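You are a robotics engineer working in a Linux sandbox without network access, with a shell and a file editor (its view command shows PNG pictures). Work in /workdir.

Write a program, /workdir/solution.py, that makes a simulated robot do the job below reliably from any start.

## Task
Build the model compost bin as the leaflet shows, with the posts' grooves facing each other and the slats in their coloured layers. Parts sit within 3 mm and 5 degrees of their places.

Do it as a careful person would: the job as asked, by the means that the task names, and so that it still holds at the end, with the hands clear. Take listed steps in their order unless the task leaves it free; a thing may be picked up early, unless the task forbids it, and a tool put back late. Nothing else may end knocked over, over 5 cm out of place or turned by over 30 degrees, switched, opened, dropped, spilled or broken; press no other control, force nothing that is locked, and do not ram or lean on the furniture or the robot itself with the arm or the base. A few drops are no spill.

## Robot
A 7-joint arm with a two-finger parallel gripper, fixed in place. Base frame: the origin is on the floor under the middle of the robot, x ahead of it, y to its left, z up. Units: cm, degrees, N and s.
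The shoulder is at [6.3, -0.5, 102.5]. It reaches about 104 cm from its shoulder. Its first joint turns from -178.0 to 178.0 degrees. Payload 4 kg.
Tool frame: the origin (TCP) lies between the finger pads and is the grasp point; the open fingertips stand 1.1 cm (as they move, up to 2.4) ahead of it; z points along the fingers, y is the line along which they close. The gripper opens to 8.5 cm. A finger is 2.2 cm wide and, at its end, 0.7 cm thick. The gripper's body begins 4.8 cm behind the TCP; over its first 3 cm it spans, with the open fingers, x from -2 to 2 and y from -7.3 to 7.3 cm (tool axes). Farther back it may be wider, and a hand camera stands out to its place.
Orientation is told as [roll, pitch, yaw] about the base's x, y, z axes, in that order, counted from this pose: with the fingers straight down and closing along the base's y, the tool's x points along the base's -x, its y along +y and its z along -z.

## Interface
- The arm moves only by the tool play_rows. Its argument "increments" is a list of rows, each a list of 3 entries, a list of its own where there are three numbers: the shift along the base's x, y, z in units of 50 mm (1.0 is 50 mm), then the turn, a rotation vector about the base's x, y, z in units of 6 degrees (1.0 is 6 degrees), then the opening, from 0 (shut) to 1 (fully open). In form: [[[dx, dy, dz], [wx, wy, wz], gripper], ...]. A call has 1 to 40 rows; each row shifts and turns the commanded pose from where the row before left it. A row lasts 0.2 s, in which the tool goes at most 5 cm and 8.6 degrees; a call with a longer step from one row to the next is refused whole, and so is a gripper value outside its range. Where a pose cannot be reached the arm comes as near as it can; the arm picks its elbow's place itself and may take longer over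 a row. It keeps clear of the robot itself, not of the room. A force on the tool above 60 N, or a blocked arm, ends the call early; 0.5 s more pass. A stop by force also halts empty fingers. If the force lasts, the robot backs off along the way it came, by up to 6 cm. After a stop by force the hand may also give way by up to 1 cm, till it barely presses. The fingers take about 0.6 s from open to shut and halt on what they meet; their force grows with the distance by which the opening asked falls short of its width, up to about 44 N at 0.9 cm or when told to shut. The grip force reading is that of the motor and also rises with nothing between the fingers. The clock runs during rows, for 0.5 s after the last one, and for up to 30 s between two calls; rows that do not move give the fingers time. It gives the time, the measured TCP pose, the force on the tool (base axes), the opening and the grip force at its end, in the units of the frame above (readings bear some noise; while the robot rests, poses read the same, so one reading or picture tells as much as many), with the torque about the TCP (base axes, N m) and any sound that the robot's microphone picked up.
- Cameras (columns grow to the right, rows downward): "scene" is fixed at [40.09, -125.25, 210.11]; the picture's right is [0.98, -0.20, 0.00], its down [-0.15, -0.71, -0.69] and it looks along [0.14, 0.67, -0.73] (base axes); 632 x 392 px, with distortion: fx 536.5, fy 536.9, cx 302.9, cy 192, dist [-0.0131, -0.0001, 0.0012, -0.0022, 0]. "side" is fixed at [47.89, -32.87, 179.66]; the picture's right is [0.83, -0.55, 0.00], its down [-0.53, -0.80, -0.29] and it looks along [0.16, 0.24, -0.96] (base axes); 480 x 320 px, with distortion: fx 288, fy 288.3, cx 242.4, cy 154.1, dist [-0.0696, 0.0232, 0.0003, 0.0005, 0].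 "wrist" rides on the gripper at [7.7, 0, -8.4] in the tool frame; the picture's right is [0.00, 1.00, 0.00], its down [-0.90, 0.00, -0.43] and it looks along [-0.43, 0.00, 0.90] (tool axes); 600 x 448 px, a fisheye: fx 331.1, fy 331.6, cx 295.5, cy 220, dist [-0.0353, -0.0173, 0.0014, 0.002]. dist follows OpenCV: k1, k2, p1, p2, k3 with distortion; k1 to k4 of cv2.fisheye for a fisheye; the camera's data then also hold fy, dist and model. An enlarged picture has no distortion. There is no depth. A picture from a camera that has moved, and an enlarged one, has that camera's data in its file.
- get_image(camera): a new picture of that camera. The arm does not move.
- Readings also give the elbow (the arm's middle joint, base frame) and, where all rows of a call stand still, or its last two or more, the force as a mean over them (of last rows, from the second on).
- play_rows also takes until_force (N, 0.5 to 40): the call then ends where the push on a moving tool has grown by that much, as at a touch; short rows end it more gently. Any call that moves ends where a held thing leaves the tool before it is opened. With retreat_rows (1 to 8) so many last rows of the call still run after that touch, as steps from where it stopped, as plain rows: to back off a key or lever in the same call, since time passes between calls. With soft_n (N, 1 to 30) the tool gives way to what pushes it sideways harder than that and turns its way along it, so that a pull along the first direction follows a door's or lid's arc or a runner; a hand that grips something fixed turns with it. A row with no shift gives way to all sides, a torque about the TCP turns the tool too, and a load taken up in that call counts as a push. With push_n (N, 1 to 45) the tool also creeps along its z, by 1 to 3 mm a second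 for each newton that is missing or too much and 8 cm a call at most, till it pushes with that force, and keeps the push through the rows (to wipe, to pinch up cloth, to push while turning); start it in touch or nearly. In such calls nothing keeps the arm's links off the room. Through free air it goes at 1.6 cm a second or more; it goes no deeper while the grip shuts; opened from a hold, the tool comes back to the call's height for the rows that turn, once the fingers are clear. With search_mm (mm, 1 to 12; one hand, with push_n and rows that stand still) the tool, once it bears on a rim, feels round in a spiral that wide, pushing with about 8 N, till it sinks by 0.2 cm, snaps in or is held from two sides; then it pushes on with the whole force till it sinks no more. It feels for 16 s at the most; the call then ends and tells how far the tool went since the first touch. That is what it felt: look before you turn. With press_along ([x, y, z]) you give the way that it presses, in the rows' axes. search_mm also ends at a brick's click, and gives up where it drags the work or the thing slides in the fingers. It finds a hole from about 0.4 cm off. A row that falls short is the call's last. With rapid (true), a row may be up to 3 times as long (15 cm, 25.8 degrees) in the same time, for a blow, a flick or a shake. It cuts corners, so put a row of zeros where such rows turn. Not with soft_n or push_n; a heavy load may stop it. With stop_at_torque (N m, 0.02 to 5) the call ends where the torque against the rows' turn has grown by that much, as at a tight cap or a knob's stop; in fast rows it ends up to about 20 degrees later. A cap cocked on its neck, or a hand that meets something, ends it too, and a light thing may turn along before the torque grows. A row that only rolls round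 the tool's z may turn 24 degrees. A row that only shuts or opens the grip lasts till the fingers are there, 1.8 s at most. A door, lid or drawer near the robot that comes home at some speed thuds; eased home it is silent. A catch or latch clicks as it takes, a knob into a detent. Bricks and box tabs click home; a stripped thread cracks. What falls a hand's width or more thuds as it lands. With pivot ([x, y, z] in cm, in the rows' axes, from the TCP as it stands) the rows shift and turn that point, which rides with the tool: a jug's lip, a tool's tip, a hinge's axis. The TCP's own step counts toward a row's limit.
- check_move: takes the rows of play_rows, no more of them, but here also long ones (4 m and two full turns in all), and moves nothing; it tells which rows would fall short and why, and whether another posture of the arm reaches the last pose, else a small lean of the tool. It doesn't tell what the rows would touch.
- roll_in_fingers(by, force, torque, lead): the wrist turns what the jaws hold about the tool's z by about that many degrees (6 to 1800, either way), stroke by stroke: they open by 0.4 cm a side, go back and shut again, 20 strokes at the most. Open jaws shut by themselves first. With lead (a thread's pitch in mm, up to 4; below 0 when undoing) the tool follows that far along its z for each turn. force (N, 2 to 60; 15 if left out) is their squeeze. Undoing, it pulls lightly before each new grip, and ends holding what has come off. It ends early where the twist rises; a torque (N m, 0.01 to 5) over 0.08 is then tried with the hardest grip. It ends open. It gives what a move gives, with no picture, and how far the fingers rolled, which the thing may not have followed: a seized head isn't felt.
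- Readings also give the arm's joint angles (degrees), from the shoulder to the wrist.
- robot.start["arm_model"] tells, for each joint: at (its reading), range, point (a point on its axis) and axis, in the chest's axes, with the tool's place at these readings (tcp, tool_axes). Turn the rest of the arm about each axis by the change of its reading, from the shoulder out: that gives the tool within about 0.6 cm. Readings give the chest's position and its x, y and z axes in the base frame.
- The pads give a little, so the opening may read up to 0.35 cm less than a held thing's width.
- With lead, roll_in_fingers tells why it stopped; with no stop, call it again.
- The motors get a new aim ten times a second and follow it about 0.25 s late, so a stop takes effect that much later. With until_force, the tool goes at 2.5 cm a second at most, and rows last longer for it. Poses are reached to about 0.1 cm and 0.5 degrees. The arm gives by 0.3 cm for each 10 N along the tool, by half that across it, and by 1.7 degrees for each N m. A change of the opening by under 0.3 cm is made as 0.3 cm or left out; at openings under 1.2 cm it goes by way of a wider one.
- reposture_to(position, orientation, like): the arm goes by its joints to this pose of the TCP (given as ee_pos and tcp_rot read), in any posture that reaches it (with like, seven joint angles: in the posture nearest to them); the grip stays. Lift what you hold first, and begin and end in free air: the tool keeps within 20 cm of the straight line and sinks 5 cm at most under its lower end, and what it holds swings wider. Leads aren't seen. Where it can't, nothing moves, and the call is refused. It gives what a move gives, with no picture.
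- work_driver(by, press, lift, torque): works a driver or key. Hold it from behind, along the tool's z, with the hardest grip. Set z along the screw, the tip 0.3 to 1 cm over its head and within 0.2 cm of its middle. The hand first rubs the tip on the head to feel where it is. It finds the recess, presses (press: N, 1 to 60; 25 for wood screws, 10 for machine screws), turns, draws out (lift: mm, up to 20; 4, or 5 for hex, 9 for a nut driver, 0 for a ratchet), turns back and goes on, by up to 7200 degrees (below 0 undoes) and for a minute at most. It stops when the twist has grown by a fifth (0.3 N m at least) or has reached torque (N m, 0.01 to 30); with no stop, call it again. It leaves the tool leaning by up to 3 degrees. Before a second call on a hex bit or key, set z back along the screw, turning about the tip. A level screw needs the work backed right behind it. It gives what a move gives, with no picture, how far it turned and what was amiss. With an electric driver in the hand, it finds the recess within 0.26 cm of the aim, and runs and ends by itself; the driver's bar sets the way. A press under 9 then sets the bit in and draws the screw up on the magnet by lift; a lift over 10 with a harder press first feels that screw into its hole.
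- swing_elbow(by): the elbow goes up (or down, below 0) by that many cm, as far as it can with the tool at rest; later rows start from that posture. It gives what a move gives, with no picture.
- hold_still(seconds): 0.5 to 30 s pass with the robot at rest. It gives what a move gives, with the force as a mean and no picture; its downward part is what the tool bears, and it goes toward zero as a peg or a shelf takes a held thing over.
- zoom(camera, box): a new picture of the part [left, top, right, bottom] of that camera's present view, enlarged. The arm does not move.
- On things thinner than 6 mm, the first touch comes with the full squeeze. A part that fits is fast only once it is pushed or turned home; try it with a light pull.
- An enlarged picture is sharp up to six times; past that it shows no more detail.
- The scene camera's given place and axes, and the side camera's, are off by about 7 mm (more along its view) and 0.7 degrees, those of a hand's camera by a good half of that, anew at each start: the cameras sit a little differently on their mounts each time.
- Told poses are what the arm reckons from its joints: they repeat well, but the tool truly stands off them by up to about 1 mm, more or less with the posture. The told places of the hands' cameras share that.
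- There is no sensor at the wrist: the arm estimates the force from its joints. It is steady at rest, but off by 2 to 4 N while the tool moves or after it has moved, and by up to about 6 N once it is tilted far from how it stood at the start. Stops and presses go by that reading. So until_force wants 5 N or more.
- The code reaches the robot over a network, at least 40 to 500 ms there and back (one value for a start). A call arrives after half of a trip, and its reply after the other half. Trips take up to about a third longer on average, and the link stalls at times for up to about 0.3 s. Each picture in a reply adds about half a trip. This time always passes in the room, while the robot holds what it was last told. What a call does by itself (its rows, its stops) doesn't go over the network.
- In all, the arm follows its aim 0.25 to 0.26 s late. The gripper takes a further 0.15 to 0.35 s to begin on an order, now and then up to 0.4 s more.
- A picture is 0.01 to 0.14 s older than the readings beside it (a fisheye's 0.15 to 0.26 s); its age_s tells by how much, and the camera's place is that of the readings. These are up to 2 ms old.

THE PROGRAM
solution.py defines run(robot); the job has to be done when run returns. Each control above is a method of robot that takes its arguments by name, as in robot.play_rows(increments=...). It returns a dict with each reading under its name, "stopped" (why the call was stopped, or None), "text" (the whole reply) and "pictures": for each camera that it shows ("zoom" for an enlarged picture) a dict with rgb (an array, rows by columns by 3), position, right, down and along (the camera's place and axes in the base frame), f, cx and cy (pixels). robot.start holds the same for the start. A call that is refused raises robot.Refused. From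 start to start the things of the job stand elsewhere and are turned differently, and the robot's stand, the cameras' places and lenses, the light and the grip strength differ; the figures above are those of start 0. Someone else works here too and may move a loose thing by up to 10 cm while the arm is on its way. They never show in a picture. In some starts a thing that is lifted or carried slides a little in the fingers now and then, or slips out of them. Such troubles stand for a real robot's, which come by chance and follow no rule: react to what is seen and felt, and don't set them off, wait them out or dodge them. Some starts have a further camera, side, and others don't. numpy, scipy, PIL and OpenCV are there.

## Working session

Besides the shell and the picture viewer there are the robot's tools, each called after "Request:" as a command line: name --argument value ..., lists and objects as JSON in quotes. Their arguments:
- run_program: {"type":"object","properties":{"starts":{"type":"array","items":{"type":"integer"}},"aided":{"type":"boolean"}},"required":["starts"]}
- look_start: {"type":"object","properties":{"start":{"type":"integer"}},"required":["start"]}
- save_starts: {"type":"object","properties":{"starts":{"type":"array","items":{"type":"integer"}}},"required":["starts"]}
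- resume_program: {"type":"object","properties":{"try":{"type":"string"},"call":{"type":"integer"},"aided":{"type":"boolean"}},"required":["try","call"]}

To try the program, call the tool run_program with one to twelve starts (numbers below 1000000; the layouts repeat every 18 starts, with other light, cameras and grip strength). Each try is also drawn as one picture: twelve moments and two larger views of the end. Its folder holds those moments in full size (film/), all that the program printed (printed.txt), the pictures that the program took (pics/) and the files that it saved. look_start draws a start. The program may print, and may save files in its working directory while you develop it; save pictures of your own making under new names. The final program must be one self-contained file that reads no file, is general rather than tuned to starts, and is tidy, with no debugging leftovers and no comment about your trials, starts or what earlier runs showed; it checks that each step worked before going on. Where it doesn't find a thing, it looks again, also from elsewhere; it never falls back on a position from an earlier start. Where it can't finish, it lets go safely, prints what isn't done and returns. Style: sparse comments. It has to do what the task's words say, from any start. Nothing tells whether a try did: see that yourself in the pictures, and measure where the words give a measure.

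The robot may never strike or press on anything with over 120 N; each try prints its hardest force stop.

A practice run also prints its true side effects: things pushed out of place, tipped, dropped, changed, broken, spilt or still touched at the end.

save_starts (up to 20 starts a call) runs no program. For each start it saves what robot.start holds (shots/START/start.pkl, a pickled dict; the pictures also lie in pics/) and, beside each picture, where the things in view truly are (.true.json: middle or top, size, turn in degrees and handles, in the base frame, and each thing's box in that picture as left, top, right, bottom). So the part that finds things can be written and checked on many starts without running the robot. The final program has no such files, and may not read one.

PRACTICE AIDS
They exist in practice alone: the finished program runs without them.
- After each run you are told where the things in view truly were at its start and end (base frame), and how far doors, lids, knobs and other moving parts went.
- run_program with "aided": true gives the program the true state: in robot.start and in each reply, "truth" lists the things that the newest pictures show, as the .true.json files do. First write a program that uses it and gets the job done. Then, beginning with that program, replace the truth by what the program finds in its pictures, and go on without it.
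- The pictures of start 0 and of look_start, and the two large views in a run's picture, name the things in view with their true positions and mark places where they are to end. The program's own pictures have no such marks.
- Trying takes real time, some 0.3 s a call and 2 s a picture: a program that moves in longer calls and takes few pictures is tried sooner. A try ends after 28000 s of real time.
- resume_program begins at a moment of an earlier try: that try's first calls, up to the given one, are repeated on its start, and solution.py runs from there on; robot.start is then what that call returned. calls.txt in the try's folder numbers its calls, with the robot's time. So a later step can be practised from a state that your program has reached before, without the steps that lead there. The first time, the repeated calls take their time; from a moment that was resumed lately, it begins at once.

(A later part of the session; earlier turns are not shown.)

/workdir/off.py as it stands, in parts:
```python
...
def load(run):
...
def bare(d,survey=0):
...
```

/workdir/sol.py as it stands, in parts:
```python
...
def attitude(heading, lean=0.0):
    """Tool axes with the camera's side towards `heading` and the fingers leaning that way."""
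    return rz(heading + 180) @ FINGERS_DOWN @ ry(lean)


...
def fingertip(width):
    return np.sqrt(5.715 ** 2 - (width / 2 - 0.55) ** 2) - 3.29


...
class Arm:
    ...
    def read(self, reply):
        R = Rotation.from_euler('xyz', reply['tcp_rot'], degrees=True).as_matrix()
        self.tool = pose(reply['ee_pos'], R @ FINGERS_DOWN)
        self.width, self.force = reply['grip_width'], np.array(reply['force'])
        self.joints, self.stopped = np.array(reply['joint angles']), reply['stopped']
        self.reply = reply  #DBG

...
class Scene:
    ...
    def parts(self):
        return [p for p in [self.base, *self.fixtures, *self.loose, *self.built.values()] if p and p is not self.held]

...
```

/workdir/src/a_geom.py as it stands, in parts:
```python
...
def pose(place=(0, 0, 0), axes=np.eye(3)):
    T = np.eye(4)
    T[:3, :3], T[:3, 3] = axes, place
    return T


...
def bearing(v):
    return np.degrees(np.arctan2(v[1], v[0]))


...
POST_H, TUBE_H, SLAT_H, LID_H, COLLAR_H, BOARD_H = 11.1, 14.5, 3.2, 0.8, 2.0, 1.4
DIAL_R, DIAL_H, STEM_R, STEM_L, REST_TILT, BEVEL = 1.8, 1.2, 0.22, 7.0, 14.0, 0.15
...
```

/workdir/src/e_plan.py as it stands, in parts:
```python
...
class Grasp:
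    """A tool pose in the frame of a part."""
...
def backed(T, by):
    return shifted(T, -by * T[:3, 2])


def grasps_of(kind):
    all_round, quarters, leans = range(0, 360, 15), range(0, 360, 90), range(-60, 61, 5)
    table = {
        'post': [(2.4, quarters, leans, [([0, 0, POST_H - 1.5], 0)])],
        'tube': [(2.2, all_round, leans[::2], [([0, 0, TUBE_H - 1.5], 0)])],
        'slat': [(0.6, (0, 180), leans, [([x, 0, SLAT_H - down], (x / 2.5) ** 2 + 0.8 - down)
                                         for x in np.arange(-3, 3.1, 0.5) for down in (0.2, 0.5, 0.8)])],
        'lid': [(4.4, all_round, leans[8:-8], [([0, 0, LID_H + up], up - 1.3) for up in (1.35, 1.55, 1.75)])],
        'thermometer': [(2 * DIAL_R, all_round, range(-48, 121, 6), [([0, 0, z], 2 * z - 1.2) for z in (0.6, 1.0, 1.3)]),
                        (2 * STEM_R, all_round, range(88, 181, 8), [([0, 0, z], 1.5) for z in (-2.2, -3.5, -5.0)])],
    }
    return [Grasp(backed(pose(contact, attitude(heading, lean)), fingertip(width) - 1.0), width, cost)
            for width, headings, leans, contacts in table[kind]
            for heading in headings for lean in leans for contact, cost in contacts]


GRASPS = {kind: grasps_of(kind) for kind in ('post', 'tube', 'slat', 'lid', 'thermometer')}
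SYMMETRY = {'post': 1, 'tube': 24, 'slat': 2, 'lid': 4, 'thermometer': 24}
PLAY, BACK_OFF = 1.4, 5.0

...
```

```bash
cd /workdir && cat src/f_scene.py
```

```text
# ---------------------------------------------------------------- looking at the table

STANDING = np.array([0.6, 0.6, 0.06, 0.3, 0.3, 6.0])
FITTED = np.array([0.6, 0.6, 0.15, 0.6, 0.6, 6.0])
IN_GROOVES = np.array([0.02, 0.3, 0.3, 0.3, 2.0, 1.0])
FREE = np.array([1.0, 1.0, 1.0, 10.0, 10.0, 10.0])
IN_HAND = np.array([0.5, 0.04, 0.5, 0.5, 5.0, 0.5])
FLAT = ('base', 'rack', 'tray')
COLOURS = ('brown', 'green', 'yellow')
RECESSES = {'post': 'socket', 'tube': 'hole', 'slat': 'slot'}
MARKS = {
    'post': np.array(rectangle(1.4, 1.4, POST_H) + rectangle(0.7, 0.7, POST_H)),
    'tube': ring(1.25, TUBE_H, 8)[:, 0],
    'slat': strokes(rectangle(6.6, 0.4, SLAT_H), 1.5)[:, 0],
    'lid': np.r_[ring(2.3, LID_H + COLLAR_H, 12)[:, 0], strokes(rectangle(8.8, 8.8, LID_H), 6)[:, 0]],
    'thermometer': np.r_[ring(DIAL_R, DIAL_H / 2, 8)[:, 0], np.outer([-2, -4, -6, -7], UP)],
    'socket': strokes(rectangle(1.5, 1.5, 0), 1.0)[:, 0],
    'hole': ring(1.4, 0, 12)[:, 0],
    'slot': strokes(rectangle(6.6, 0.5, 0), 1.5)[:, 0],
}


def marks(part):
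    return carry(part.T, MARKS[part.kind])


def over(part, points, margin=0.0):
    """Whether points lie above a flat part."""
    return (np.abs(carry(inv(part.T), points)[..., :2]) < part.shape.solids[0][1][:2] + margin).all(-1)


class Scene:
    """The robot's knowledge of the table, and the means to refresh it."""

    def __init__(self, robot):
        self.robot, self.arm = robot, Arm(robot)
        self.mount, self.calibrated = np.zeros(6), False
        self.lens = View(robot.get_image(camera='wrist')['pictures']['wrist'], self.mount)
        keep_shot(robot.last['pictures']['wrist'], self)  #DBG
        self.camera = inv(self.arm.tool) @ self.lens.told
        self.base, self.fixtures, self.loose, self.built = None, [], [], {}
        self.held = self.grip = self.white = None
        self.homes = []

    def parts(self):
        return [p for p in [self.base, *self.fixtures, *self.loose, *self.built.values()] if p and p is not self.held]

    def screens(self, *without):
        return [s for p in self.parts() if p not in without for s in p.solids(0.03 if p.kind in FLAT else 0.08)]

    def world(self, *without, parts=None):
        """Everything the hand must avoid; the leaflet stands behind the boards."""
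        parts = self.parts() if parts is None else parts
        solids = [block((20, 130), (-100, 100), (60, TABLE))]
        back = max([carry(p.T, p.shape.skin)[:, 0].max() for p in parts if p.kind in FLAT], default=80.0)
        solids += placed(pose([back + 3, 0, TABLE], ry(-48)), [block((0, 40), (-45, 40), (-20, 0))])
        return Solids(solids + [s for p in parts if p not in without
                                for s in p.solids(0.25 if p.kind in ('post', 'tube', 'holder') else 0.0)])

    def body(self):
        points = hand_skin(self.arm.width)
        return np.r_[points, carry(self.grip, self.held.shape.skin)] if self.held else points

    def travel(self, goal):
        ceiling = max([carry(p.T, p.shape.skin)[:, 2].max() for p in self.parts()] + [TABLE + 14]) + 2.5
        path = route(self.arm.tool, goal, self.body(), self.world(), ceiling)
        if path is None:
            raise Trouble('no clear way for the arm')
        if len(path) > 3:
            self.arm.move(*path[:-1], pace=3.0 if self.held else 4.5)
            self.arm.raise_elbow()
            path = path[-1:]
        self.arm.move(*path, pace=3.0)

    def in_the_way(self, tool, with_load=True):
        load = placed(tool @ self.grip, self.held.shape.solids, 0.08) if self.held and with_load else []
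        return placed(tool, hand_solids(self.arm.width), 0.1 if with_load else 0.0) + load

    def lens_at(self, tool):
        self.lens.told = tool @ self.camera
        return self.lens.remount(self.mount)

    def picture(self, points=None, margin=0.8, with_load=True):
        """A picture of the hand camera, enlarged round the points if there are any."""
        if points is None:
            shot = self.robot.get_image(camera='wrist')['pictures']['wrist']
        else:
            lens = self.lens_at(self.arm.tool)
            uv = np.clip(lens.project(points), 0, lens.size)
            half = np.clip(np.ptp(uv, axis=0).max() / 2 + margin * lens.scale(points).max(), 50, lens.size.min() / 2 - 1)
            centre = np.clip((uv.min(0) + uv.max(0)) / 2, half, lens.size - half)
            box = [int(x) for x in np.r_[centre - half, centre + half]]
            shot = self.robot.zoom(camera='wrist', box=box)['pictures']['zoom']
        keep_shot(shot, self)  #DBG
        return View(shot, self.mount, self.arm.tool, self.in_the_way(self.arm.tool, with_load))

    def facing(self, point, axes, distance, side=0.0):
        """The tool pose that has the point in the middle of the free part of the picture."""
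        return pose(point - axes @ (self.camera[:3, 3] + [-0.19 * distance, side, 0.98 * distance]), axes)

    def views_of(self, points, stances, margin=0.8):
        """Enlarged pictures from stances given as heading (from the robot's), lean, side step and distance."""
        centre, world, views = points.mean(0), self.world(), []
        for heading, lean, side, distance in stances:
            for less, more in itertools.product((0, 10, 20), (0, -3, 3, -6)):
                turn = bearing(centre - SHOULDER) + heading
                T = self.facing(centre, attitude(turn, lean + less * np.cos(np.radians(heading))), distance + more, side)
                if strain(T) < 2 and world.gap(carry(T, self.body())) > 2.5:
                    self.travel(T)
                    views.append(self.picture(points, margin))
                    break
        return views

    def vantage(self, tool, landmarks, skip=0):
        """A pose near `tool`, turned like it, from which the landmarks are in plain view."""
        points = np.concatenate([marks(p) for p in landmarks]) + 0.12 * UP
        ahead, body, world = unit(np.cross(tool[:3, 1], tool[:3, 2]) * [1, 1, 0]), self.body(), self.world()
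        axes, screens = np.stack([ahead, np.cross(UP, ahead), UP]), self.screens(*landmarks)
        steps = itertools.product((0, -4, 4, -8, -13), (0, 3.5, -3.5, 7, -7, 12, -12, 18, -18), (2.5, 5, 8, 11, 15, 20))
        found = []
        for step in sorted(steps, key=norm):
            if len(found) > skip and norm(step) / 40 > sorted(f[0] for f in found)[skip]:
                break
            T = shifted(tool, np.array(step) @ axes)
            if strain(T) > 3.5:
                continue
            lens = self.lens_at(T)
            hidden = ~lens.covers(lens.project(points), 12) | Solids(screens + self.in_the_way(T)).hide(lens.eye, points)
            cost = norm(step) / 40 + 2.5 * hidden.mean() + (max(0, slant(lens.eye - points.mean(0)) - 20) / 40) ** 2
            if world.gap(carry(T, body)) > 1.8:
                found.append((cost, T))
        if len(found) <= skip:
            raise Trouble('no place to look from')
        return sorted(found, key=lambda f: f[0])[skip][1]

    def refit(self, part, views, span=0.6, turns=(0,), sigma=None):
        """Best pose of a part near its believed one, and how well the pictures confirm it."""
        others = self.screens(part, *[p for p in self.parts() if p.kind in FLAT and part.kind in RECESSES.values()])
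        frame = (lambda T: T @ pose(MARKS[part.kind].mean(0))) if part.kind in MARKS else (lambda T: None)
        sigma = sigma if sigma is not None else STANDING if part.upright else FREE
        guesses = [part.T @ turned(rz(a)) for a in turns]
        step = max(0.05, span / 12)
        guesses = [part.T] + scan(views, part.shape, guesses, span, step, others, min(4, len(guesses)))
        T, share = max((fit(views, part.shape, T, sigma, others, 2.5 * step, frame(T)) for T in guesses), key=lambda f: f[1])
        show('refit ' + part.name, views, part.shape, part.T, T, others, share)  #DBG
        return T, share

    def measure(self, part):
        """Updates a part from an enlarged picture; returns how far it was off, or None if it is not there."""
        views = [self.picture(marks(part), 1.2)]
        turns = range(0, 360, 90) if part.kind == 'post' and part in self.loose else (0,)
        sigma = None if part not in self.built.values() else IN_GROOVES if part.kind == 'slat' else FITTED
        T, share = self.refit(part, views, 0.6, turns, sigma)
        if share < 0.7:
            wider = self.refit(part, views, 1.5, [a + b for a in turns for b in range(-12, 13, 3)], sigma)
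            T, share = wider if wider[1] > share + 0.05 else (T, share)
        if share < 0.5:
            return None
        shift, turn = difference(part.T, T)
        part.T = T
        return norm(shift) + norm(turn) / 10

    def inspect(self, tool, landmarks):
        """Measures the landmarks from near a tool pose, if need be from a second place."""
        for skip in (0, 6):
            self.travel(self.vantage(tool, landmarks, skip))
            changes = [self.measure(p) for p in landmarks]
            if None not in changes:
                return max(changes)
        raise Trouble('the %s is not where it was' % landmarks[changes.index(None)].name)

    def check_hold(self):
        if self.arm.width < 0.1:
            raise Trouble('the %s slipped out of the fingers' % self.held.name)

    def measure_grip(self):
        """Finds how the held part sits between the fingers."""
        part, tool = self.held, self.arm.tool
        self.check_hold()
        T, lens = tool @ self.grip, self.lens_at(tool)
        lens.hand = self.in_the_way(tool, False)
        points = carry(T, lens.visible(part.shape, T, ()).mean(1))
        views = [self.picture(points, 0.5, False)]
        pads = tool @ pose([0, 0, fingertip(self.arm.width) - 1.0])
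        sigma = IN_HAND * ([1, 1, 1, 6, 1, 6] if part.kind in ('thermometer', 'lid') else 1)
        best = fit_held(views, part.shape, T, sigma, pads)
        keep_grip(part, T, sigma, pads, best[0], self)  #DBG
        show('grip ' + part.name, views, part.shape, T, best[0], (), best[1], pads)  #DBG
        if best[1] < 0.45:
            raise Trouble('cannot see how the %s is held' % part.name)
        self.grip = inv(tool) @ best[0]

    def overview(self, aside=0.0):
        views = []
        for x, y, heading in ((62, 20, 8), (64, -10, -4), (60, -38, -14)):
            axes = attitude(heading, 10)
            T = lifted(pose([x - aside, y + aside, TABLE + 50] - axes @ self.camera[:3, 3], axes), 0)
            if not self.base and not views:
                self.arm.move(raised(self.arm.tool, max(0, TABLE + 34 - self.arm.tool[2, 3])))
                self.arm.reposture(T)
            self.travel(T)
            views.append(self.picture())
        self.white = table_white(views)
        return [tint(v, self.white) for v in views]

    def confirm(self, kind, spots, height, views, count, colour=None, turns=(0,), span=0.9, least=0.5):
        """The best-fitting parts of a kind at the spots found by colour."""
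        found = []
        for T, score in spots:
            part = Part(kind, raised(T, height), colour)
            near = [v for v in views if v.covers(v.project(part.middle))]
            if near and not any(norm(part.middle - p.middle) < 1.5 for p in self.parts() if p.kind not in FLAT):
                part.T, share = self.refit(part, sorted(near, key=lambda v: -v.scale(part.middle))[:4], span, turns)
                log('      colour %.2f' % score, T[:2, 3])  #DBG
                if share > least:
                    found.append((share + score / 2, part))
        best = []
        for _, part in sorted(found, key=lambda f: -f[0]):
            if len(best) < count and all(norm(part.middle - p.middle) > 2.0 for p in best):
                best.append(part)
        return best

    def find_base(self, views):
        spots = peaks(plan_view(views, 'base', [TABLE + BASE_H]), (10, 10), range(0, 90, 3), 1, 0.3)
        if not spots:
            raise Trouble('the base is not in view')
        T = raised(spots[0][0], TABLE + BASE_H)
        if not self.calibrated:
            self.base = Part('base', T)
            close = self.views_of(carry(T, rectangle(10, 10, 0)), [
                (0, 24, 0, 33), (0, 8, 9, 32), (75, 15, 0, 32), (135, -3, 0, 31), (0, 8, -9, 32), (-75, 15, 0, 32),
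                (-135, -3, 0, 31)], 1.5)
            result = calibrate(close, T, self.mount)
            log('calibration', len(close), result and (result[0], result[1][:3, 3], bearing(result[1][:3, 0]), result[2]))  #DBG
            if result is None or result[2] > 0.04:
                raise Trouble('the base did not show well enough to calibrate the camera')
            self.mount, self.base.T, self.calibrated = result[0], result[1], True
            for v in views:
                v.remount(self.mount)
            return
        before = self.base.T
        T = min((T @ turned(rz(a)) for a in range(0, 360, 90)), key=lambda S: norm(difference(before, S)[1]))
        self.move_base(T)
        T, share = self.refit(self.base, views, 1.0, range(-4, 5, 2))
        if share < 0.4:
            self.move_base(before)
            raise Trouble('the base is not in view')
        self.move_base(T)

    def move_base(self, T):
        for part in self.built.values():
            part.T = T @ inv(self.base.T) @ part.T
        self.base.T = T

    def missing(self, kind, colour=None):
        have = [p for p in self.loose + list(self.built.values()) if (p.kind, p.colour) == (kind, colour)]
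        return (4 if kind in ('post', 'slat') else 1) - len(have)

    def survey(self, aside=0.0):
        """Finds everything anew, except the held part; what is built goes with the base."""
        if not self.held:
            self.arm.set_opening(FULL_OPENING)
        views = self.overview(aside)
        self.find_base(views)
        top, foot = TABLE + BOARD_H, TABLE + BOARD_H - SLOT_DEPTH
        wood = sum(plan_view(views, t, [top]) for t in ('wood', 'lid', 'post') + COLOURS).clip(0, 1)
        boards = sorted(peaks(wood, (14.9, 15.2), range(-45, 45, 3), 2, 0.4), key=lambda s: -s[0][1, 3])
        for T, _ in boards:
            corners = carry(T, rectangle(17, 17, top))
            views += [tint(v, self.white) for v in self.views_of(corners, [
                (0, 12, 0, 42), (0, 26, 9 + aside, 40), (0, 26, -9 + aside, 40), (0, -4, 0, 40)], 1.0)]
        self.fixtures, self.loose = [], [self.held] if self.held else []
        for kind, spot in zip(('rack', 'tray'), boards):
            self.fixtures += self.confirm(kind, [spot], top, views, 1, turns=range(-4, 5), span=2.0, least=0.25)
        zone = np.any([over(p, GROUND, 1.0) for p in self.fixtures] or [GROUND[..., 0] > 0], 0)

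        def standing(material, heights, half, yaws, count):
            return peaks(plan_view(views, material, heights) * zone, half, yaws, count + 1, 0.15) if count > 0 else []

        if self.missing('lid'):
            spots = peaks(plan_view(views, 'lid', [top + LID_H]), (8.7, 8.7), range(0, 90, 3), 1, 0.4)
            self.loose += self.confirm('lid', spots, top, views, 1, turns=range(-3, 4))
        n = self.missing('tube')
        spots = standing('tube', [top + h for h in (2, 5, 8, 11)], (0.9, 0.9), [0], n)
        self.loose += self.confirm('tube', spots, foot, views, n)
        n = self.missing('post')
        spots = standing('post', [top + h for h in (2, 5, 8)], (1.1, 1.1), [0], n + 1)
        self.loose += self.confirm('post', spots, foot, views, n, turns=range(0, 360, 6))
        spots = [s for s in spots if all(norm((s[0][:3, 3] - p.middle)[:2]) > 3 for p in self.loose)]
        self.fixtures += self.confirm('holder', spots, top, views, 1)
        for colour in COLOURS:
            n = self.missing('slat', colour)
            spots = standing(colour, [top + 2], (6.35, 0.4), range(0, 180, 3), n)
            self.loose += self.confirm('slat', spots, foot, views, n, colour, range(-2, 3), least=0.4)
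        self.note_homes()
        if self.missing('thermometer'):
            self.find_thermometer(views)
        show_all(self, views)  #DBG

    def note_homes(self):
        """Remembers the recesses in the boards by the parts that stand in them."""
        for part, board in itertools.product(self.loose, self.fixtures):
            if (part.kind in RECESSES and part is not self.held and part.upright and board.kind in FLAT
                    and over(board, part.middle) and part.T[2, 3] < board.T[2, 3] - SLOT_DEPTH / 2
                    and all(norm(p.T[:2, 3] - part.T[:2, 3]) > 2 for p in self.recesses())):
                self.homes.append((RECESSES[part.kind], board.kind, inv(board.T) @ raised(part.T, SLOT_DEPTH)))

    def recesses(self):
        return [Part(kind, board.T @ T) for kind, on, T in self.homes for board in self.fixtures if board.kind == on]

    def floor(self, point):
        flats = [p for p in self.parts() if (p.kind in FLAT or p.kind == 'lid') and over(p, point)]
        return max([p.T[2, 3] + (LID_H if p.kind == 'lid' else 0) for p in flats], default=TABLE)

    def find_thermometer(self, views):
        zone = np.any([over(p, GROUND, 5.0) for p in self.parts() if p.kind in FLAT], 0)
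        known = [s for p in self.parts() if p.kind not in ('rack', 'tray', 'lid') for s in p.solids(0.2)]
        steel = plan_view(views, 'steel', [TABLE + 1.2], known) + plan_view(views, 'steel', [TABLE + 3.3], known)
        likely = np.any([over(p, GROUND, 4.0) for p in self.fixtures if p.kind == 'tray'] or [zone], 0)
        spots = peaks(steel * zone * np.where(likely, 1.0, 0.3), (1.6, 1.6), [0], 5, 0.01)
        log('steel', [(T[:2, 3], round(s, 2)) for T, s in spots])  #DBG
        for T, _ in spots:
            part = Part('thermometer', raised(T, self.floor(T[:3, 3]) + DIAL_R))
            if self.locate_thermometer(part):
                self.loose.append(part)
                return

    def locate_thermometer(self, part):
        """Pose of the thermometer, lying or standing on its dial, from the place of its head."""
        head, world, others = carry(part.T, DIAL_H / 2 * UP), self.world(part), self.screens(part)
        views = self.views_of(head + ring(7.0, 0, 8)[:, 0], [(0, 22, 0, 25), (65, 0, 0, 25), (-65, 0, 0, 25)], 0)
        guesses = []
        for floor in {self.floor(head + d) for d in ring(1.5, 0, 8)[:, 0]}:
            guesses.append(pose([*head[:2], floor + DIAL_H], rx(180)))
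            for heading, tilt in itertools.product(range(0, 360, 8), (14.5, 8, 2, -4, -10)):
                T = pose([*head[:2], floor + DIAL_R + 0.1], rz(heading) @ ry(90 - tilt)) @ pose(-DIAL_H / 2 * UP)
                if -0.6 < world.gap(carry(T, np.outer([-3, -4, -5, -6, -7], UP))) < 0.9:
                    guesses.append(T)
        guesses = scan(views, part.shape, guesses, 1.8, 0.15, others, 6)
        T, share = max((fit(views, part.shape, T, FREE, others, 0.4) for T in guesses), key=lambda f: f[1])
        show('thermometer', views, part.shape, guesses[0], T, others, share)  #DBG
        axis = T[:3, 2]
        part.T = pose(T[:3, 3], rz(bearing(axis)) @ ry(slant(axis)))
        return share > 0.5 and abs(world.gap(carry(T, skin(part.shape.solids[:1], 0.4)))) < 0.4
```

```bash
cd /workdir && cat src/g_job.py src/z_dbg.py
```

```text
# ---------------------------------------------------------------- picking and placing

STAGES = [[('post', k) for k in range(4)], [('tube',)], *[[('slat', k, layer) for k in range(4)] for layer in range(3)],
          [('lid',)], [('thermometer',)]]
# The points of each part that enter first, and how far they may be off.
LEADING = {'post': (rectangle(1.2, 1.2, 0), 0.08), 'tube': ([[0, 0, 0]], 0.08), 'lid': ([[0, 0, 0]], 0.12),
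           'slat': ([[-6.35, 0, 0], [6.35, 0, 0]], 0.18), 'thermometer': ([[0, 0, -STEM_L]], 0.25)}
LIFT = {'post': 2.5, 'tube': 2.5, 'slat': 3.8, 'lid': 2.5, 'thermometer': 2.5}
PROBES = [(0, 0), (0, 0), (1, 0), (-1, 0), (0, 0.7), (0, -0.7), (2, 0), (-2, 0)]
ASIDES, MAX_SETBACKS = (0.0, 5.0, -5.0), 2


class Site:
    """Where a part goes: the landmarks that fix the place, and how deep the part sinks in."""

    def __init__(self, key, landmarks, goal, depth):
        self.key, self.landmarks, self.goal, self.depth = key, landmarks, goal, depth

    def goals(self, kind):
        n = SYMMETRY[kind]
        return [self.goal() @ turned(rz(360 * k / n)) for k in range(n)]


def upright_at(point, heading):
    return pose(point, rz(heading))


def recess(key, kind, T, depth):
    mouth = Part(kind, T)
    return Site(key, [mouth], lambda: upright_at(mouth.T[:3, 3] - depth * UP, bearing(mouth.T[:3, 0])), depth)


def lying(point, heading, tilt=REST_TILT):
    """The thermometer on its rim, its middle over a point, with the head towards `heading`."""
    t = np.radians(tilt)
    rise = DIAL_R * np.cos(t) - DIAL_H * min(0.0, np.sin(t))
    return pose(point + rz(heading) @ [2.5 * np.cos(t), 0, rise], rz(heading) @ ry(90 - tilt))


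def handled(part):
    """The pose to take a part in: a far slat is tipped towards the robot within the play of its slot."""
    away = carry(inv(part.T), SHOULDER)[1]
    if part.kind != 'slat' or not part.upright or abs(away) < 69:
        return part.T
    return part.T @ pose(0.55 * UP, rx(-4 * np.sign(away))) @ pose(-0.55 * UP)


def nearest(poses, T):
    return min(poses, key=lambda S: norm(difference(S, T)[1]))


def label(key):
    return '%s slat' % COLOURS[key[2]] if key[0] == 'slat' else key[0]


class Job(Scene):
    def site(self, key):
        kind, base = key[0], self.base.T
        level = base[2, 3]
        if kind == 'post':
            a, b = CORNERS[key[1]]
            return recess(key, 'socket', base @ pose([PITCH * a, PITCH * b, 0], rz(90 * key[1])), SOCKET_DEPTH)
        if kind == 'tube':
            return recess(key, 'hole', base, SOCKET_DEPTH)
        if kind == 'slat':
            posts = [self.built['post', k % 4] for k in (key[1], key[1] + 1)]

            def in_grooves():
                a, b = carry(posts[0].T, [0.8, 0, POST_H]), carry(posts[1].T, [0, 0.8, POST_H])
                return upright_at([*(a + b)[:2] / 2, level + SLAT_H * key[2]], bearing(b - a))

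            return Site(key, posts, in_grooves, POST_H - SOCKET_DEPTH - SLAT_H * key[2])
        tube = self.built['tube',]
        height, depth = (POST_H, TUBE_H - POST_H) if kind == 'lid' else (TUBE_H, STEM_L)
        return Site(key, [tube], lambda: upright_at(
            [*carry(tube.T, TUBE_H * UP)[:2], level - SOCKET_DEPTH + height], bearing(base[:3, 0])), depth)

    def open_sites(self):
        keys = next((keys for keys in STAGES if any(k not in self.built for k in keys)), [])
        return [self.site(k) for k in keys if k not in self.built]

    def free_spots(self, part, radius):
        """Places on the tray with room round them, the roomiest first."""
        things = [p for p in self.parts() if p is not part and p.kind not in ('rack', 'tray')] + self.recesses()
        solids = Solids([s for p in things for s in p.solids(0.5)])
        spots = [carry(tray.T, [x, y, 0]) for tray in self.fixtures if tray.kind == 'tray'
                 for x, y in itertools.product(np.linspace(radius - 14.5, 14.5 - radius, 7), repeat=2)]
        room = [solids.gap(p + np.outer([0, 2, 5], UP), 12.0) for p in spots]
        order = np.argsort([strain(pose(p + 5 * UP, attitude(0))) - r / 4 for p, r in zip(spots, room)])
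        return [spots[k] for k in order if room[k] > radius - 1]

    def rests(self, part):
        """Sites where a part can be put down, to be taken anew."""
        if part.kind in RECESSES:
            empty = [r for r in self.recesses() if r.kind == RECESSES[part.kind]
                     and all(norm((p.middle - r.T[:3, 3])[:2]) > 3 for p in self.parts() if p.kind not in FLAT)]
            empty.sort(key=lambda r: abs(norm((r.T[:3, 3] - SHOULDER)[:2]) - 52))
            return [recess(None, r.kind, r.T, SLOT_DEPTH) for r in empty[:3]]
        if part.kind == 'lid':
            return [Site(None, [], lambda p=p: upright_at(p, bearing(self.base.T[:3, 0])), 0) for p in self.free_spots(part, 8.7)[:3]]
        poses = [lying(p, heading, tilt) for p in self.free_spots(part, 5.5)[:1]
                 for tilt in ((REST_TILT, -10) if part.T[2, 2] < -0.5 else (REST_TILT,)) for heading in range(0, 360, 30)]
        return [Site(None, [], lambda T=T: T, 0) for T in poses]

    def transfer(self, part, site, bound=30.0, T=None):
        """Cost, grasp and goal for bringing a part to a site from where it is, or from T."""
        world, goals = self.world(part), site.goals(part.kind)
        if T is None and part is self.held:
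            return best_transfer(None, 0, [Grasp(inv(self.grip), self.arm.width, 0.0)], goals, site.depth, None, world, bound)
        T = handled(part) if T is None else T
        return best_transfer(T, LIFT[part.kind], GRASPS[part.kind], goals, site.depth,
                             world.plus(placed(T, part.shape.solids)), world, bound)

    def cheapest(self, part, sites, bound, T=None):
        best = None
        for site in sites:
            plan = self.transfer(part, site, best[0] if best else bound, T)
            best = plan + (site,) if plan else best
            if best and best[0] < 2.0:
                break
        return best

    def by_way_of_rest(self, part, sites):
        """The first leg of a plan that puts the part down once on its way."""
        best, bound = None, 40.0
        for rest in self.rests(part):
            first = self.cheapest(part, [rest], bound)
            if first:
                T = rest.goal()
                T = lying(carry(T, -2.5 * UP) * [1, 1, 0] + self.floor(T[:3, 3]) * UP, bearing(T[:3, 2])) if part.kind == 'thermometer' else T
                second = self.cheapest(part, sites, bound - first[0], T)
                if second:
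                    best, bound = first, first[0] + second[0]
        return best

    def plan(self, put_down):
        """The part to move next, with its grasp, goal and site; the hardest to reach goes first."""
        sites = self.open_sites()
        parts = [self.held] if self.held else sorted(
            (p for p in self.loose if p.name == label(sites[0].key)), key=lambda p: -norm((p.middle - SHOULDER)[:2]))
        if not parts:
            raise Trouble('no %s is in view' % label(sites[0].key))
        ways = [lambda p: self.cheapest(p, sites, 9.0), lambda p: self.by_way_of_rest(p, sites), lambda p: self.cheapest(p, sites, 30.0)]
        for way in ways[1 if put_down and self.held else 0:]:
            for part in parts:
                plan = way(part)
                if plan:
                    log('==', plan[3].key, part.name, part.T[:3, 3], 'cost %.1f' % plan[0], 'leans %.0f %.0f' % (180 - slant((part.T @ plan[1].G)[:3, 2]), 180 - slant((plan[2] @ plan[1].G)[:3, 2])), plan[1].G[:3, 3], 't', self.arm.reply['time_s'], 'real %.0f' % (time.time() - DBG['t0']), 'call', DBG['calls'])  #DBG
                    return (part,) + plan[1:]
        raise Trouble('the hand cannot take the %s' % parts[0].name)

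    def pick(self, part, grasp):
        """Returns False, with the hand empty, if the part has to be planned for again."""
        arm = self.arm
        arm.set_opening(grasp.width + PLAY)
        if self.inspect(handled(part) @ grasp.G, [part]) > 1.0:
            return False
        seen_from, at = arm.tool, handled(part) @ grasp.G
        self.travel(backed(at, BACK_OFF))
        if norm(difference(seen_from, arm.tool)[0]) > 4:
            known, change = part.T, self.measure(part)
            if change is None:
                raise Trouble('the %s is not where it was' % part.name)
            if change > 0.6:
                return False
            part.T = known
        if not arm.follow([at], 0.5, until_force=12):
            arm.move(backed(at, BACK_OFF))
            raise Trouble('the hand met something on the way to the %s' % part.name)
        arm.set_opening(0)
        log('  closed', arm.width, arm.reply['finger_force'], arm.force, np.r_[difference(at, arm.tool)])  #DBG
        if not max(0.1, grasp.width - 0.45) < arm.width < grasp.width + 0.25:
            arm.set_opening(grasp.width + PLAY)
            arm.move(backed(at, BACK_OFF))
            raise Trouble('the fingers missed the %s' % part.name)
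        self.held, self.grip = part, pose(carry(inv(arm.tool), at[:3, 3]) * [1, 0, 1]) @ inv(grasp.G)
        way_out = handled(part)[:3, 2] if part.upright else UP
        if not arm.follow([shifted(arm.aim, LIFT[part.kind] * way_out)], 0.5, until_force=25):
            arm.set_opening(grasp.width + PLAY)
            self.held = None
            raise Trouble('the %s did not come up with the hand' % part.name)
        return True

    def lower(self, goal, depth):
        """Feels the held part in through the mouth and down; returns how high over its seat it stopped."""
        arm = self.arm
        sag = arm.tool[2, 3] - arm.aim[2, 3]

        def height(tool):
            return (tool @ self.grip)[2, 3] - goal[2, 3]

        for level in [*np.arange(depth - 0.45, 0.5, -1.6), -0.25]:
            free = arm.follow([raised(arm.aim, level - height(arm.aim) - sag)], 0.3, until_force=14)
            log('    h %.2f' % level, np.r_[difference(arm.aim, arm.tool)], arm.force, arm.reply['wrist_torque'])  #DBG
            self.check_hold()
            if not free or height(arm.tool) - level > 0.22:
                break
        return height(arm.tool)

    def insert(self, site, goal):
        arm, part = self.arm, self.held
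        points, play = LEADING[part.kind]
        for probe in PROBES:
            if site.landmarks:
                self.inspect(raised(goal, site.depth) @ inv(self.grip), site.landmarks)
            else:
                self.travel(raised(goal, 4) @ inv(self.grip))
            self.measure_grip()
            goal = nearest(site.goals(part.kind), goal)
            above = raised(goal @ pose([*play * np.array(probe), 0]), site.depth + 0.8) @ inv(self.grip)
            self.travel(above)
            if site.landmarks:
                arm.settle(above, carry(self.grip, points), 0.3 * play)
            short = self.lower(goal, site.depth)
            log('  lowered to %.2f' % short, probe)  #DBG
            if short < np.clip(0.4 * site.depth, 0.4, 0.9):
                return goal
            arm.follow([raised(arm.aim, above[2, 3] + 1.0 - arm.aim[2, 3])], 0.6)
        raise Trouble('the %s does not go in' % part.name)

    def release(self, T, rise):
        arm = self.arm
        arm.follow([raised(arm.aim, max(0.0, arm.tool[2, 3] - arm.aim[2, 3] - 0.05))])
        arm.set_opening(arm.width + 1.0)
        self.held.T, self.held = T, None
        arm.move(raised(arm.aim, rise), pace=1.5)

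    def step(self, put_down):
        """Moves one part to its place, or to a rest on the way there."""
        part, grasp, goal, site = self.plan(put_down)
        if self.held or self.pick(part, grasp):
            goal = self.insert(site, goal)
            tool = self.arm.tool
            self.release(goal, site.depth + 1.5 if part.kind == 'slat' else 4)
            if site.key:
                self.loose.remove(part)
                self.built[site.key] = part
            if part.kind == 'thermometer' and not site.key:
                if not self.locate_thermometer(part):
                    raise Trouble('the thermometer is not where it was laid')
            else:
                self.inspect(tool, [part])
            log('  placed', np.r_[difference(goal, part.T)])  #DBG

    def withdraw(self):
        """Raises the hand clear of everything."""
        arm = self.arm
        if self.held and arm.width < 0.1:
            self.held = None
        low = carry(arm.aim, self.body())[:, 2].min()
        above = lifted(arm.aim, arm.aim[2, 3] + TABLE + 20 - low)
        arm.follow([raised(arm.aim, 2.0)] + ([] if above is None else [above]), 2.0, until_force=25)

    def build(self):
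        setbacks, stale = 0, True
        stale = restore(self)  #DBG
        while len(self.built) < sum(map(len, STAGES)):
            done = len(self.built)
            save_state(self)  #DBG
            try:
                if stale and not (self.held and self.held.kind == 'lid'):
                    self.survey(ASIDES[max(0, setbacks - 1) % 3])
                    stale = False
                self.step(stale or setbacks % 2 == 0 and setbacks > 0)
                setbacks = 0 if len(self.built) > done else setbacks
            except Trouble as trouble:
                log('TROUBLE', trouble, 't', self.arm.reply['time_s'], 'call', DBG['calls'], self.arm.tool[:3, 3])  #DBG
                print('trouble:', trouble)  #DBG
                setbacks, stale = setbacks + 1, True
                if setbacks > MAX_SETBACKS:
                    raise
                self.withdraw()
        self.withdraw()


def run(robot):
    robot = start_log(robot)  #DBG
    job = Job(robot)
    try:
        job.build()
    except Trouble as trouble:
        print('Not done:', trouble)
    finally:  #DBG
        end_log(job)  #DBG


def overlay(v, items, sc=1):
    im = cv2.resize(v.rgb, None, fx=sc, fy=sc, interpolation=cv2.INTER_CUBIC)
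    for shape, T, others, col in items:
        for a, b in (v.project(carry(T, v.visible(shape, T, others))) + 0.5) * sc - 0.5:
            a, b = a + 0.2 * (b - a), b + 0.2 * (a - b)
            cv2.line(im, tuple((a * 16).astype(int)), tuple((b * 16).astype(int)), col, 1, cv2.LINE_AA, 4)
    return np.ascontiguousarray(im[::-1, ::-1, ::-1])


import os, pickle, time
np.set_printoptions(precision=2, suppress=True, linewidth=200)
DBG = dict(n=0, lines=[], shots=[], t0=time.time(), dir='.')


RESUME = None
DBG['calls'] = 0


class Counted:
    def __init__(self, robot):
        self.robot, self.start, self.Refused, self.last = robot, robot.start, robot.Refused, None

    def __getattr__(self, name):
        def call(**k):
            t = time.time()
            self.last = getattr(self.robot, name)(**k)
            DBG['calls'] += 1
            DBG['wait'] = DBG.get('wait', 0) + time.time() - t
            return self.last
        return call


def start_log(robot):
    DBG.update(n=0, lines=[], shots=[], grips=[], states={}, t0=time.time(), calls=0)
    return Counted(robot)


def save_state(job):
    def pack(p):
        return (p.kind, p.colour, p.T)
    if job.base and not job.held:
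        DBG['states'][DBG['calls']] = dict(base=pack(job.base), fixtures=list(map(pack, job.fixtures)), loose=list(map(pack, job.loose)),
                                           built={k: pack(p) for k, p in job.built.items()}, homes=list(job.homes), mount=job.mount, white=job.white)


def unpack_state(job, st):
    def part(t):
        return Part(t[0], t[2], t[1])
    job.base, job.fixtures, job.loose = part(st['base']), list(map(part, st['fixtures'])), list(map(part, st['loose']))
    job.built = {k: part(t) for k, t in st['built'].items()}
    job.homes, job.mount, job.white, job.calibrated = st['homes'], st['mount'], st['white'], True


def restore(job):
    if RESUME is None:
        return True
    import base64
    st, stale = pickle.loads(base64.b64decode(RESUME))
    unpack_state(job, st)
    job.arm.opening = job.arm.width
    return stale


def keep_grip(part, T, sigma, pads, found, scene):
    truth = [t for t in (scene.robot.last.get('truth') or []) if norm(np.array(t.get('centre', t.get('middle', [0, 0, 0]))) - carry(T, part.shape.middle)) < 2.5]
    DBG['grips'].append(dict(shot=len(DBG['shots']) - 1, kind=part.kind, T=T, sigma=sigma, pads=pads, found=found, truth=truth))
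    if truth:
        c = np.array(truth[0].get('centre', truth[0].get('middle')))
        log('     truth - prior', pads[:3, :3].T @ (c - carry(T, part.shape.middle)), 'truth - found', pads[:3, :3].T @ (c - carry(found, part.shape.middle)), {k: v for k, v in truth[0].items() if k not in ('name', 'centre', 'box', 'middle')})


def log(*a):
    DBG['lines'].append(' '.join(str(x) for x in a))
    with open(DBG['dir'] + '/log.txt', 'a') as f:
        f.write(DBG['lines'][-1] + '\n')


def keep_shot(shot, scene):
    DBG['shots'].append(({k: v for k, v in shot.items() if k != 'rgb'}, scene.arm.tool, scene.arm.width))


def show(tag, views, shape, T0, T, others, share, frame=None):
    if len(views) > 3 or views and views[0].fisheye is not None:
        log('  (%s share %.2f)' % (tag, share), T[:3, 3], '%.1f' % bearing(T[:3, 0]))
        return
    DBG['n'] += 1
    d = np.array(difference(T0, T))
    if frame is not None:
        M = inv(frame) @ T @ inv(T0) @ frame
        d = np.array(difference(np.eye(4), M))
    log('  [%03d] %s share %.2f' % (DBG['n'], tag, share), 'shot', len(DBG['shots']), T[:3, 3], '%.1f' % bearing(T[:3, 0]), 'moved', d.ravel())
    if views:
        im = np.hstack([overlay(v, [(shape, T, others, (255, 0, 0))]) for v in views])
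        cv2.putText(im, '%03d %s %.2f' % (DBG['n'], tag, share), (4, 18), 0, 0.6, (255, 0, 255), 2)
        cv2.imwrite(DBG['dir'] + '/f%03d.jpg' % DBG['n'], im, [1, 88])


def show_all(scene, views):
    DBG['n'] += 1
    ims = [overlay(v, [(p.shape, p.T, scene.screens(p), (255, 0, 0)) for p in scene.parts()]) for v in views]
    ims = [cv2.copyMakeBorder(im, 0, 600 - im.shape[0], 0, 600 - im.shape[1], 0) for im in ims]
    ims += [ims[0] * 0] * (-len(ims) % 4)
    cv2.imwrite(DBG['dir'] + '/f%03d.jpg' % DBG['n'], np.vstack([np.hstack(ims[k:k + 4]) for k in range(0, len(ims), 4)]), [1, 88])
    log('  [%03d] survey' % DBG['n'], sorted(p.name for p in scene.parts()), 'real %.0f' % (time.time() - DBG['t0']))
    DBG.setdefault('surveys', []).append([(p.kind, p.colour, p.T) for p in scene.parts()])


def note_reply(reply):
    extra = [l for l in reply['text'].splitlines() if any(w in l.lower() for w in ('sound', 'thud', 'click', 'short', 'left the', 'slid', 'slip'))]
    if reply['stopped'] or extra:
        log('   !! t %.1f' % reply['time_s'], reply['stopped'], extra)


def end_log(job):
    pickle.dump(dict(shots=DBG['shots'], mount=job.mount, camera=job.camera, surveys=DBG.get('surveys'), grips=DBG['grips'], states=DBG['states']), open('dbg.pkl', 'wb'))
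    print('built', len(job.built), 'real %.0f s' % (time.time() - DBG['t0']), 'waiting %.0f' % DBG['wait'], 'sim', job.arm.reply['time_s'], 'pics', len(DBG['shots']))
```

```bash
cd /workdir; cat off.py t3.py summ.py build.py; ls runs/014_start14 | head -30; ls shots
```

```text
from sol import *
import sol,glob,pickle,types
def load(run):
    d=pickle.load(open(f'/workdir/runs/{run}/dbg.pkl','rb'))
    files=[f for f in sorted(glob.glob(f'/workdir/runs/{run}/pics/*.png'),key=lambda f:int(f.split('/')[-1].split('_')[0])) if not f.split('/')[-1].startswith('000')]
    assert len(files)==len(d['shots']),(len(files),len(d['shots']))
    def view(k):
        shot,tool,width=d['shots'][k][:3]
        return View(dict(shot,rgb=cv2.imread(files[k])[:,:,::-1].copy()),d['mount'],tool,placed(tool,hand_solids(width),0.1))
    d['view']=view; d['files']=files
    return d
def bare(d,survey=0):
    j=Job.__new__(Job); j.mount=d['mount']; j.camera=d['camera']; j.calibrated=True
    j.base=None; j.fixtures=[]; j.loose=[]; j.built={}; j.held=j.grip=None
    for kind,col,T in d['surveys'][survey]:
        p=Part(kind,T,col)
        if kind=='base': j.base=p
        elif kind in('rack','tray','holder'): j.fixtures.append(p)
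        else: j.loose.append(p)
    return j
DBG['dir']='/workdir/view'
from off import *
import time,sys
def finish(j,upto):
    for keys in STAGES[:upto]:
        for k in keys:
            p=[p for p in j.loose if p.name==label(k)][0]
            j.loose.remove(p); p.T=j.site(k).goal(); j.built[k]=p
if __name__=='__main__':
  for run in sys.argv[1:]:
    d=load(run); j=bare(d); j.homes=[]; j.note_homes()
    j.arm=types.SimpleNamespace(reply=dict(time_s=0),width=0)
    sol.log=print
    for _ in range(30):
        if not j.open_sites(): break
        t=time.time()
        try: part,g,goal,site=j.plan(False)
        except Trouble as e: print(e); break
        part.T=goal
        if site.key: j.loose.remove(part); j.built[site.key]=part
        elif part.kind=='thermometer':
            T=site.goal(); part.T=lying(carry(T, -2.5 * UP) * [1, 1, 0] + j.floor(T[:3, 3]) * UP, bearing(T[:3, 2])); print(part.T[:3,2])
import sys,re
for r in sys.argv[1:]:
    print('#####',r)
    for l in open(r+'/log.txt'):
        l=l.rstrip()
        m=re.search(r'lowered to (\S+) (.*)',l)
        bad=m and (float(m[1])>0.3 or m[2]!='(0, 0)')
        sh=re.match(r'  \[\d+\] .* share (\S+)',l)
        if '!!' in l or 'TROUBLE' in l or bad or l.startswith('== None') or 'thermometer' in l and l.startswith('==') or (sh and float(sh[1])<0.7) or ('tight' in l and float(l.split()[3])>float(l.split()[1])+0.04): print(l[:200])
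import glob,sys,re
dev='--final' not in sys.argv
txt=''.join(open(f).read() for f in sorted(glob.glob('/workdir/src/[a-y]_*.py')))
if dev:
    import os
    txt+=''.join(open(f).read() for f in sorted(glob.glob('/workdir/src/z_*.py')))
    open('/workdir/sol.py','w').write(txt)
    if '--resume' in sys.argv:
        import pickle,base64
        run,call=sys.argv[sys.argv.index('--resume')+1:][:2]
        st=pickle.load(open(f'/workdir/runs/{run}/dbg.pkl','rb'))['states']
        k=max(c for c in st if c<=int(call)); print('state of call',k,'built',len(st[k]['built']))
        txt=txt.replace('RESUME = None','RESUME = %r'%base64.b64encode(pickle.dumps((st[k],'--stale' in sys.argv))))
else:
    txt=''.join(l for l in txt.splitlines(True) if '#DBG' not in l)
if '--lib' not in sys.argv: open('/workdir/solution.py','w').write(txt)
print(len(txt.splitlines()),'lines')
calls.txt
dbg.pkl
f001.jpg
f002.jpg
f003.jpg
f004.jpg
f005.jpg
f006.jpg
f007.jpg
f008.jpg
f009.jpg
f010.jpg
f011.jpg
f012.jpg
f013.jpg
f014.jpg
f015.jpg
f016.jpg
f017.jpg
f018.jpg
f019.jpg
f020.jpg
f021.jpg
f022.jpg
f023.jpg
f024.jpg
f025.jpg
f026.jpg
f027.jpg
f028.jpg
0
1
10
11
12
13
14
15
16
17
2
3
4
5
6
7
8
9
```

View /workdir/start0/pics/000_scene.png

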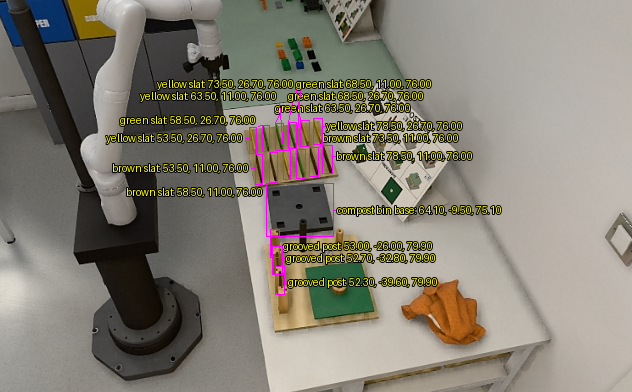

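```bash
cd /workdir && grep -n "thermo\|steel\|survey" runs/014_start14/log.txt | head; python - <<'E'
from off import *
d=load('014_start14'); j=bare(d)
for p in j.parts():
    if p.kind!='slat': print(p.name,p.T[:3,3],p.T[:3,2],bearing(p.T[:3,0]))
E
```

```text
53:steel [(array([ 71.4, -40. ]), 0.39), (array([ 66.4, -32.2]), 0.25), (array([ 71. , -32.2]), 0.23), (array([ 52.2, -31.8]), 0.17), (array([ 61.4, -32.8]), 0.16)]
54:  [001] thermometer share 0.72 shot 19 [ 70.99 -40.03  77.05] -0.1 moved [ 0.02  0.12 -0.1  -0.32  0.33  1.2 ]
55:  [002] survey ['base', 'brown slat', 'brown slat', 'brown slat', 'brown slat', 'green slat', 'green slat', 'green slat', 'green slat', 'holder', 'lid', 'post', 'post', 'post', 'post', 'rack', 'thermometer', 'tray', 'tube', 'yellow slat', 'yellow slat', 'yellow slat', 'yellow slat'] real 195
base [ 65.04 -20.57  76.37] [-0. -0.  1.] 4.459473704942463
rack [66.08  8.9  75.44] [ 0. -0.  1.] 0.0617015539438018
tray [ 64.45 -48.33  75.41] [-0. -0.  1.] -0.3778357572080095
holder [ 73.09 -36.86  75.47] [0. 0. 1.] -0.001391950482231482
lid [ 69.69 -53.37  75.69] [-0.  0.  1.] -0.26837745544516245
tube [ 61.56 -36.84  74.53] [-0.  0.  1.] 3.9227308800263883
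post [ 52.68 -50.36  74.5 ] [-0. -0.  1.] -179.87761828458744
post [ 52.75 -36.74  74.48] [-0.  0.  1.] -0.4226660787701562
post [ 52.62 -57.17  74.51] [-0. -0.  1.] -0.5823373567379648
post [ 52.71 -43.58  74.49] [-0.  0.  1.] -90.27613729766598
thermometer [ 70.99 -40.03  77.05] [0.97 0.02 0.24] 1.2836122580665237
```

View /workdir/runs/014_start14/f001.jpg

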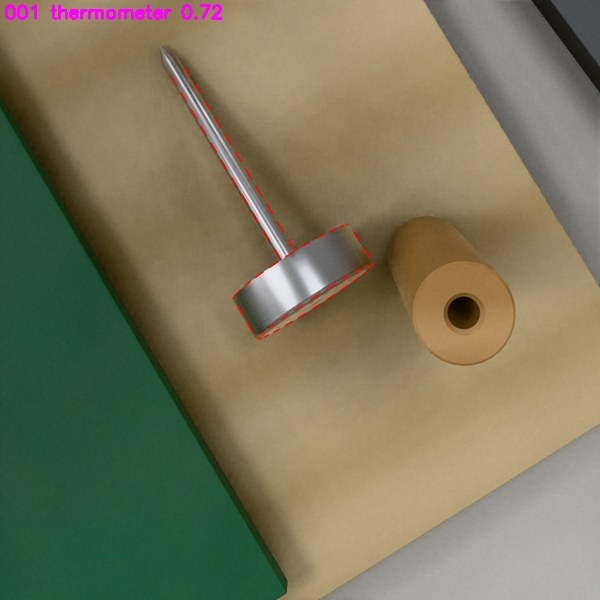

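View /workdir/runs/014_start14/f002.jpg

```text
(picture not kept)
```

```bash
cd /workdir && python - <<'E'
import re
s=open('src/e_plan.py').read()
old=s[s.index("def grasps_of(kind):"):s.index("GRASPS = {")]
new='''def grasps_of(kind):
    """Grasps by width, headings, leans and contacts: point, depth between the fingers and cost."""
    all_round, quarters, leans = range(0, 360, 15), range(0, 360, 90), range(-60, 61, 5)
    table = {
        'post': [(2.4, quarters, leans, [([0, 0, POST_H - 1.5], 1.0, 0)])],
        'tube': [(2.2, all_round, leans[::2], [([0, 0, TUBE_H - 1.5], 1.0, 0)])],
        'slat': [(0.6, (0, 180), leans, [([x, 0, SLAT_H - down], 1.0, (x / 2.5) ** 2 + 0.8 - down)
                                         for x in np.arange(-3, 3.1, 0.5) for down in (0.2, 0.5, 0.8)])],
        'lid': [(4.4, all_round, leans[8:-8], [([0, 0, LID_H + up], 1.0, up - 1.3) for up in (1.35, 1.55, 1.75)])],
        'thermometer': [(2 * DIAL_R, all_round, range(-48, 121, 6), [([0, 0, z], 1.0, 2 * z - 1.2) for z in (0.6, 1.0, 1.3)]),
                        (2 * STEM_R, all_round, range(82, 181, 7), [([0, 0, z], depth, 3.5 - 2 * depth)
                                                                    for z in (-1.7, -2.4, -3.5, -5.0) for depth in (0.45, 1.0)])],
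    }
    return [Grasp(backed(pose(contact, attitude(heading, lean)), fingertip(width) - depth), width, cost)
            for width, headings, leans, contacts in table[kind]
            for heading in headings for lean in leans for contact, depth, cost in contacts]


'''
s=s.replace(old,new)
open('src/e_plan.py','w').write(s)
E
python build.py --lib && time python t3.py 014_start14 | tail -5
```

```text
1543 lines
== ('slat', 3, 2) yellow slat [53.49 16.78 74.43] cost 0.3 leans 0 0 [0.   0.   4.12] t 0 real 29 call 0
== ('lid',) lid [ 69.69 -53.37  75.69] cost 2.1 leans 20 20 [-0.29  0.29  3.46] t 0 real 29 call 0
== None thermometer [ 70.99 -40.03  77.05] cost 4.9 leans 6 6 [-1.95  0.   -2.13] t 0 real 35 call 0
[0.49 0.84 0.24]
== ('thermometer',) thermometer [ 62.68 -43.21  77.15] cost 5.1 leans 16 60 [-1.11  0.    1.94] t 0 real 36 call 0
real	0m36.784s
user	0m36.854s
sys	0m0.084s
```

```bash
cd /workdir && sed -i 's/(0.0, 5.0, -5.0), 2/(0.0, 5.0, -5.0), 3/' src/g_job.py && python build.py
```

```text
1543 lines
```

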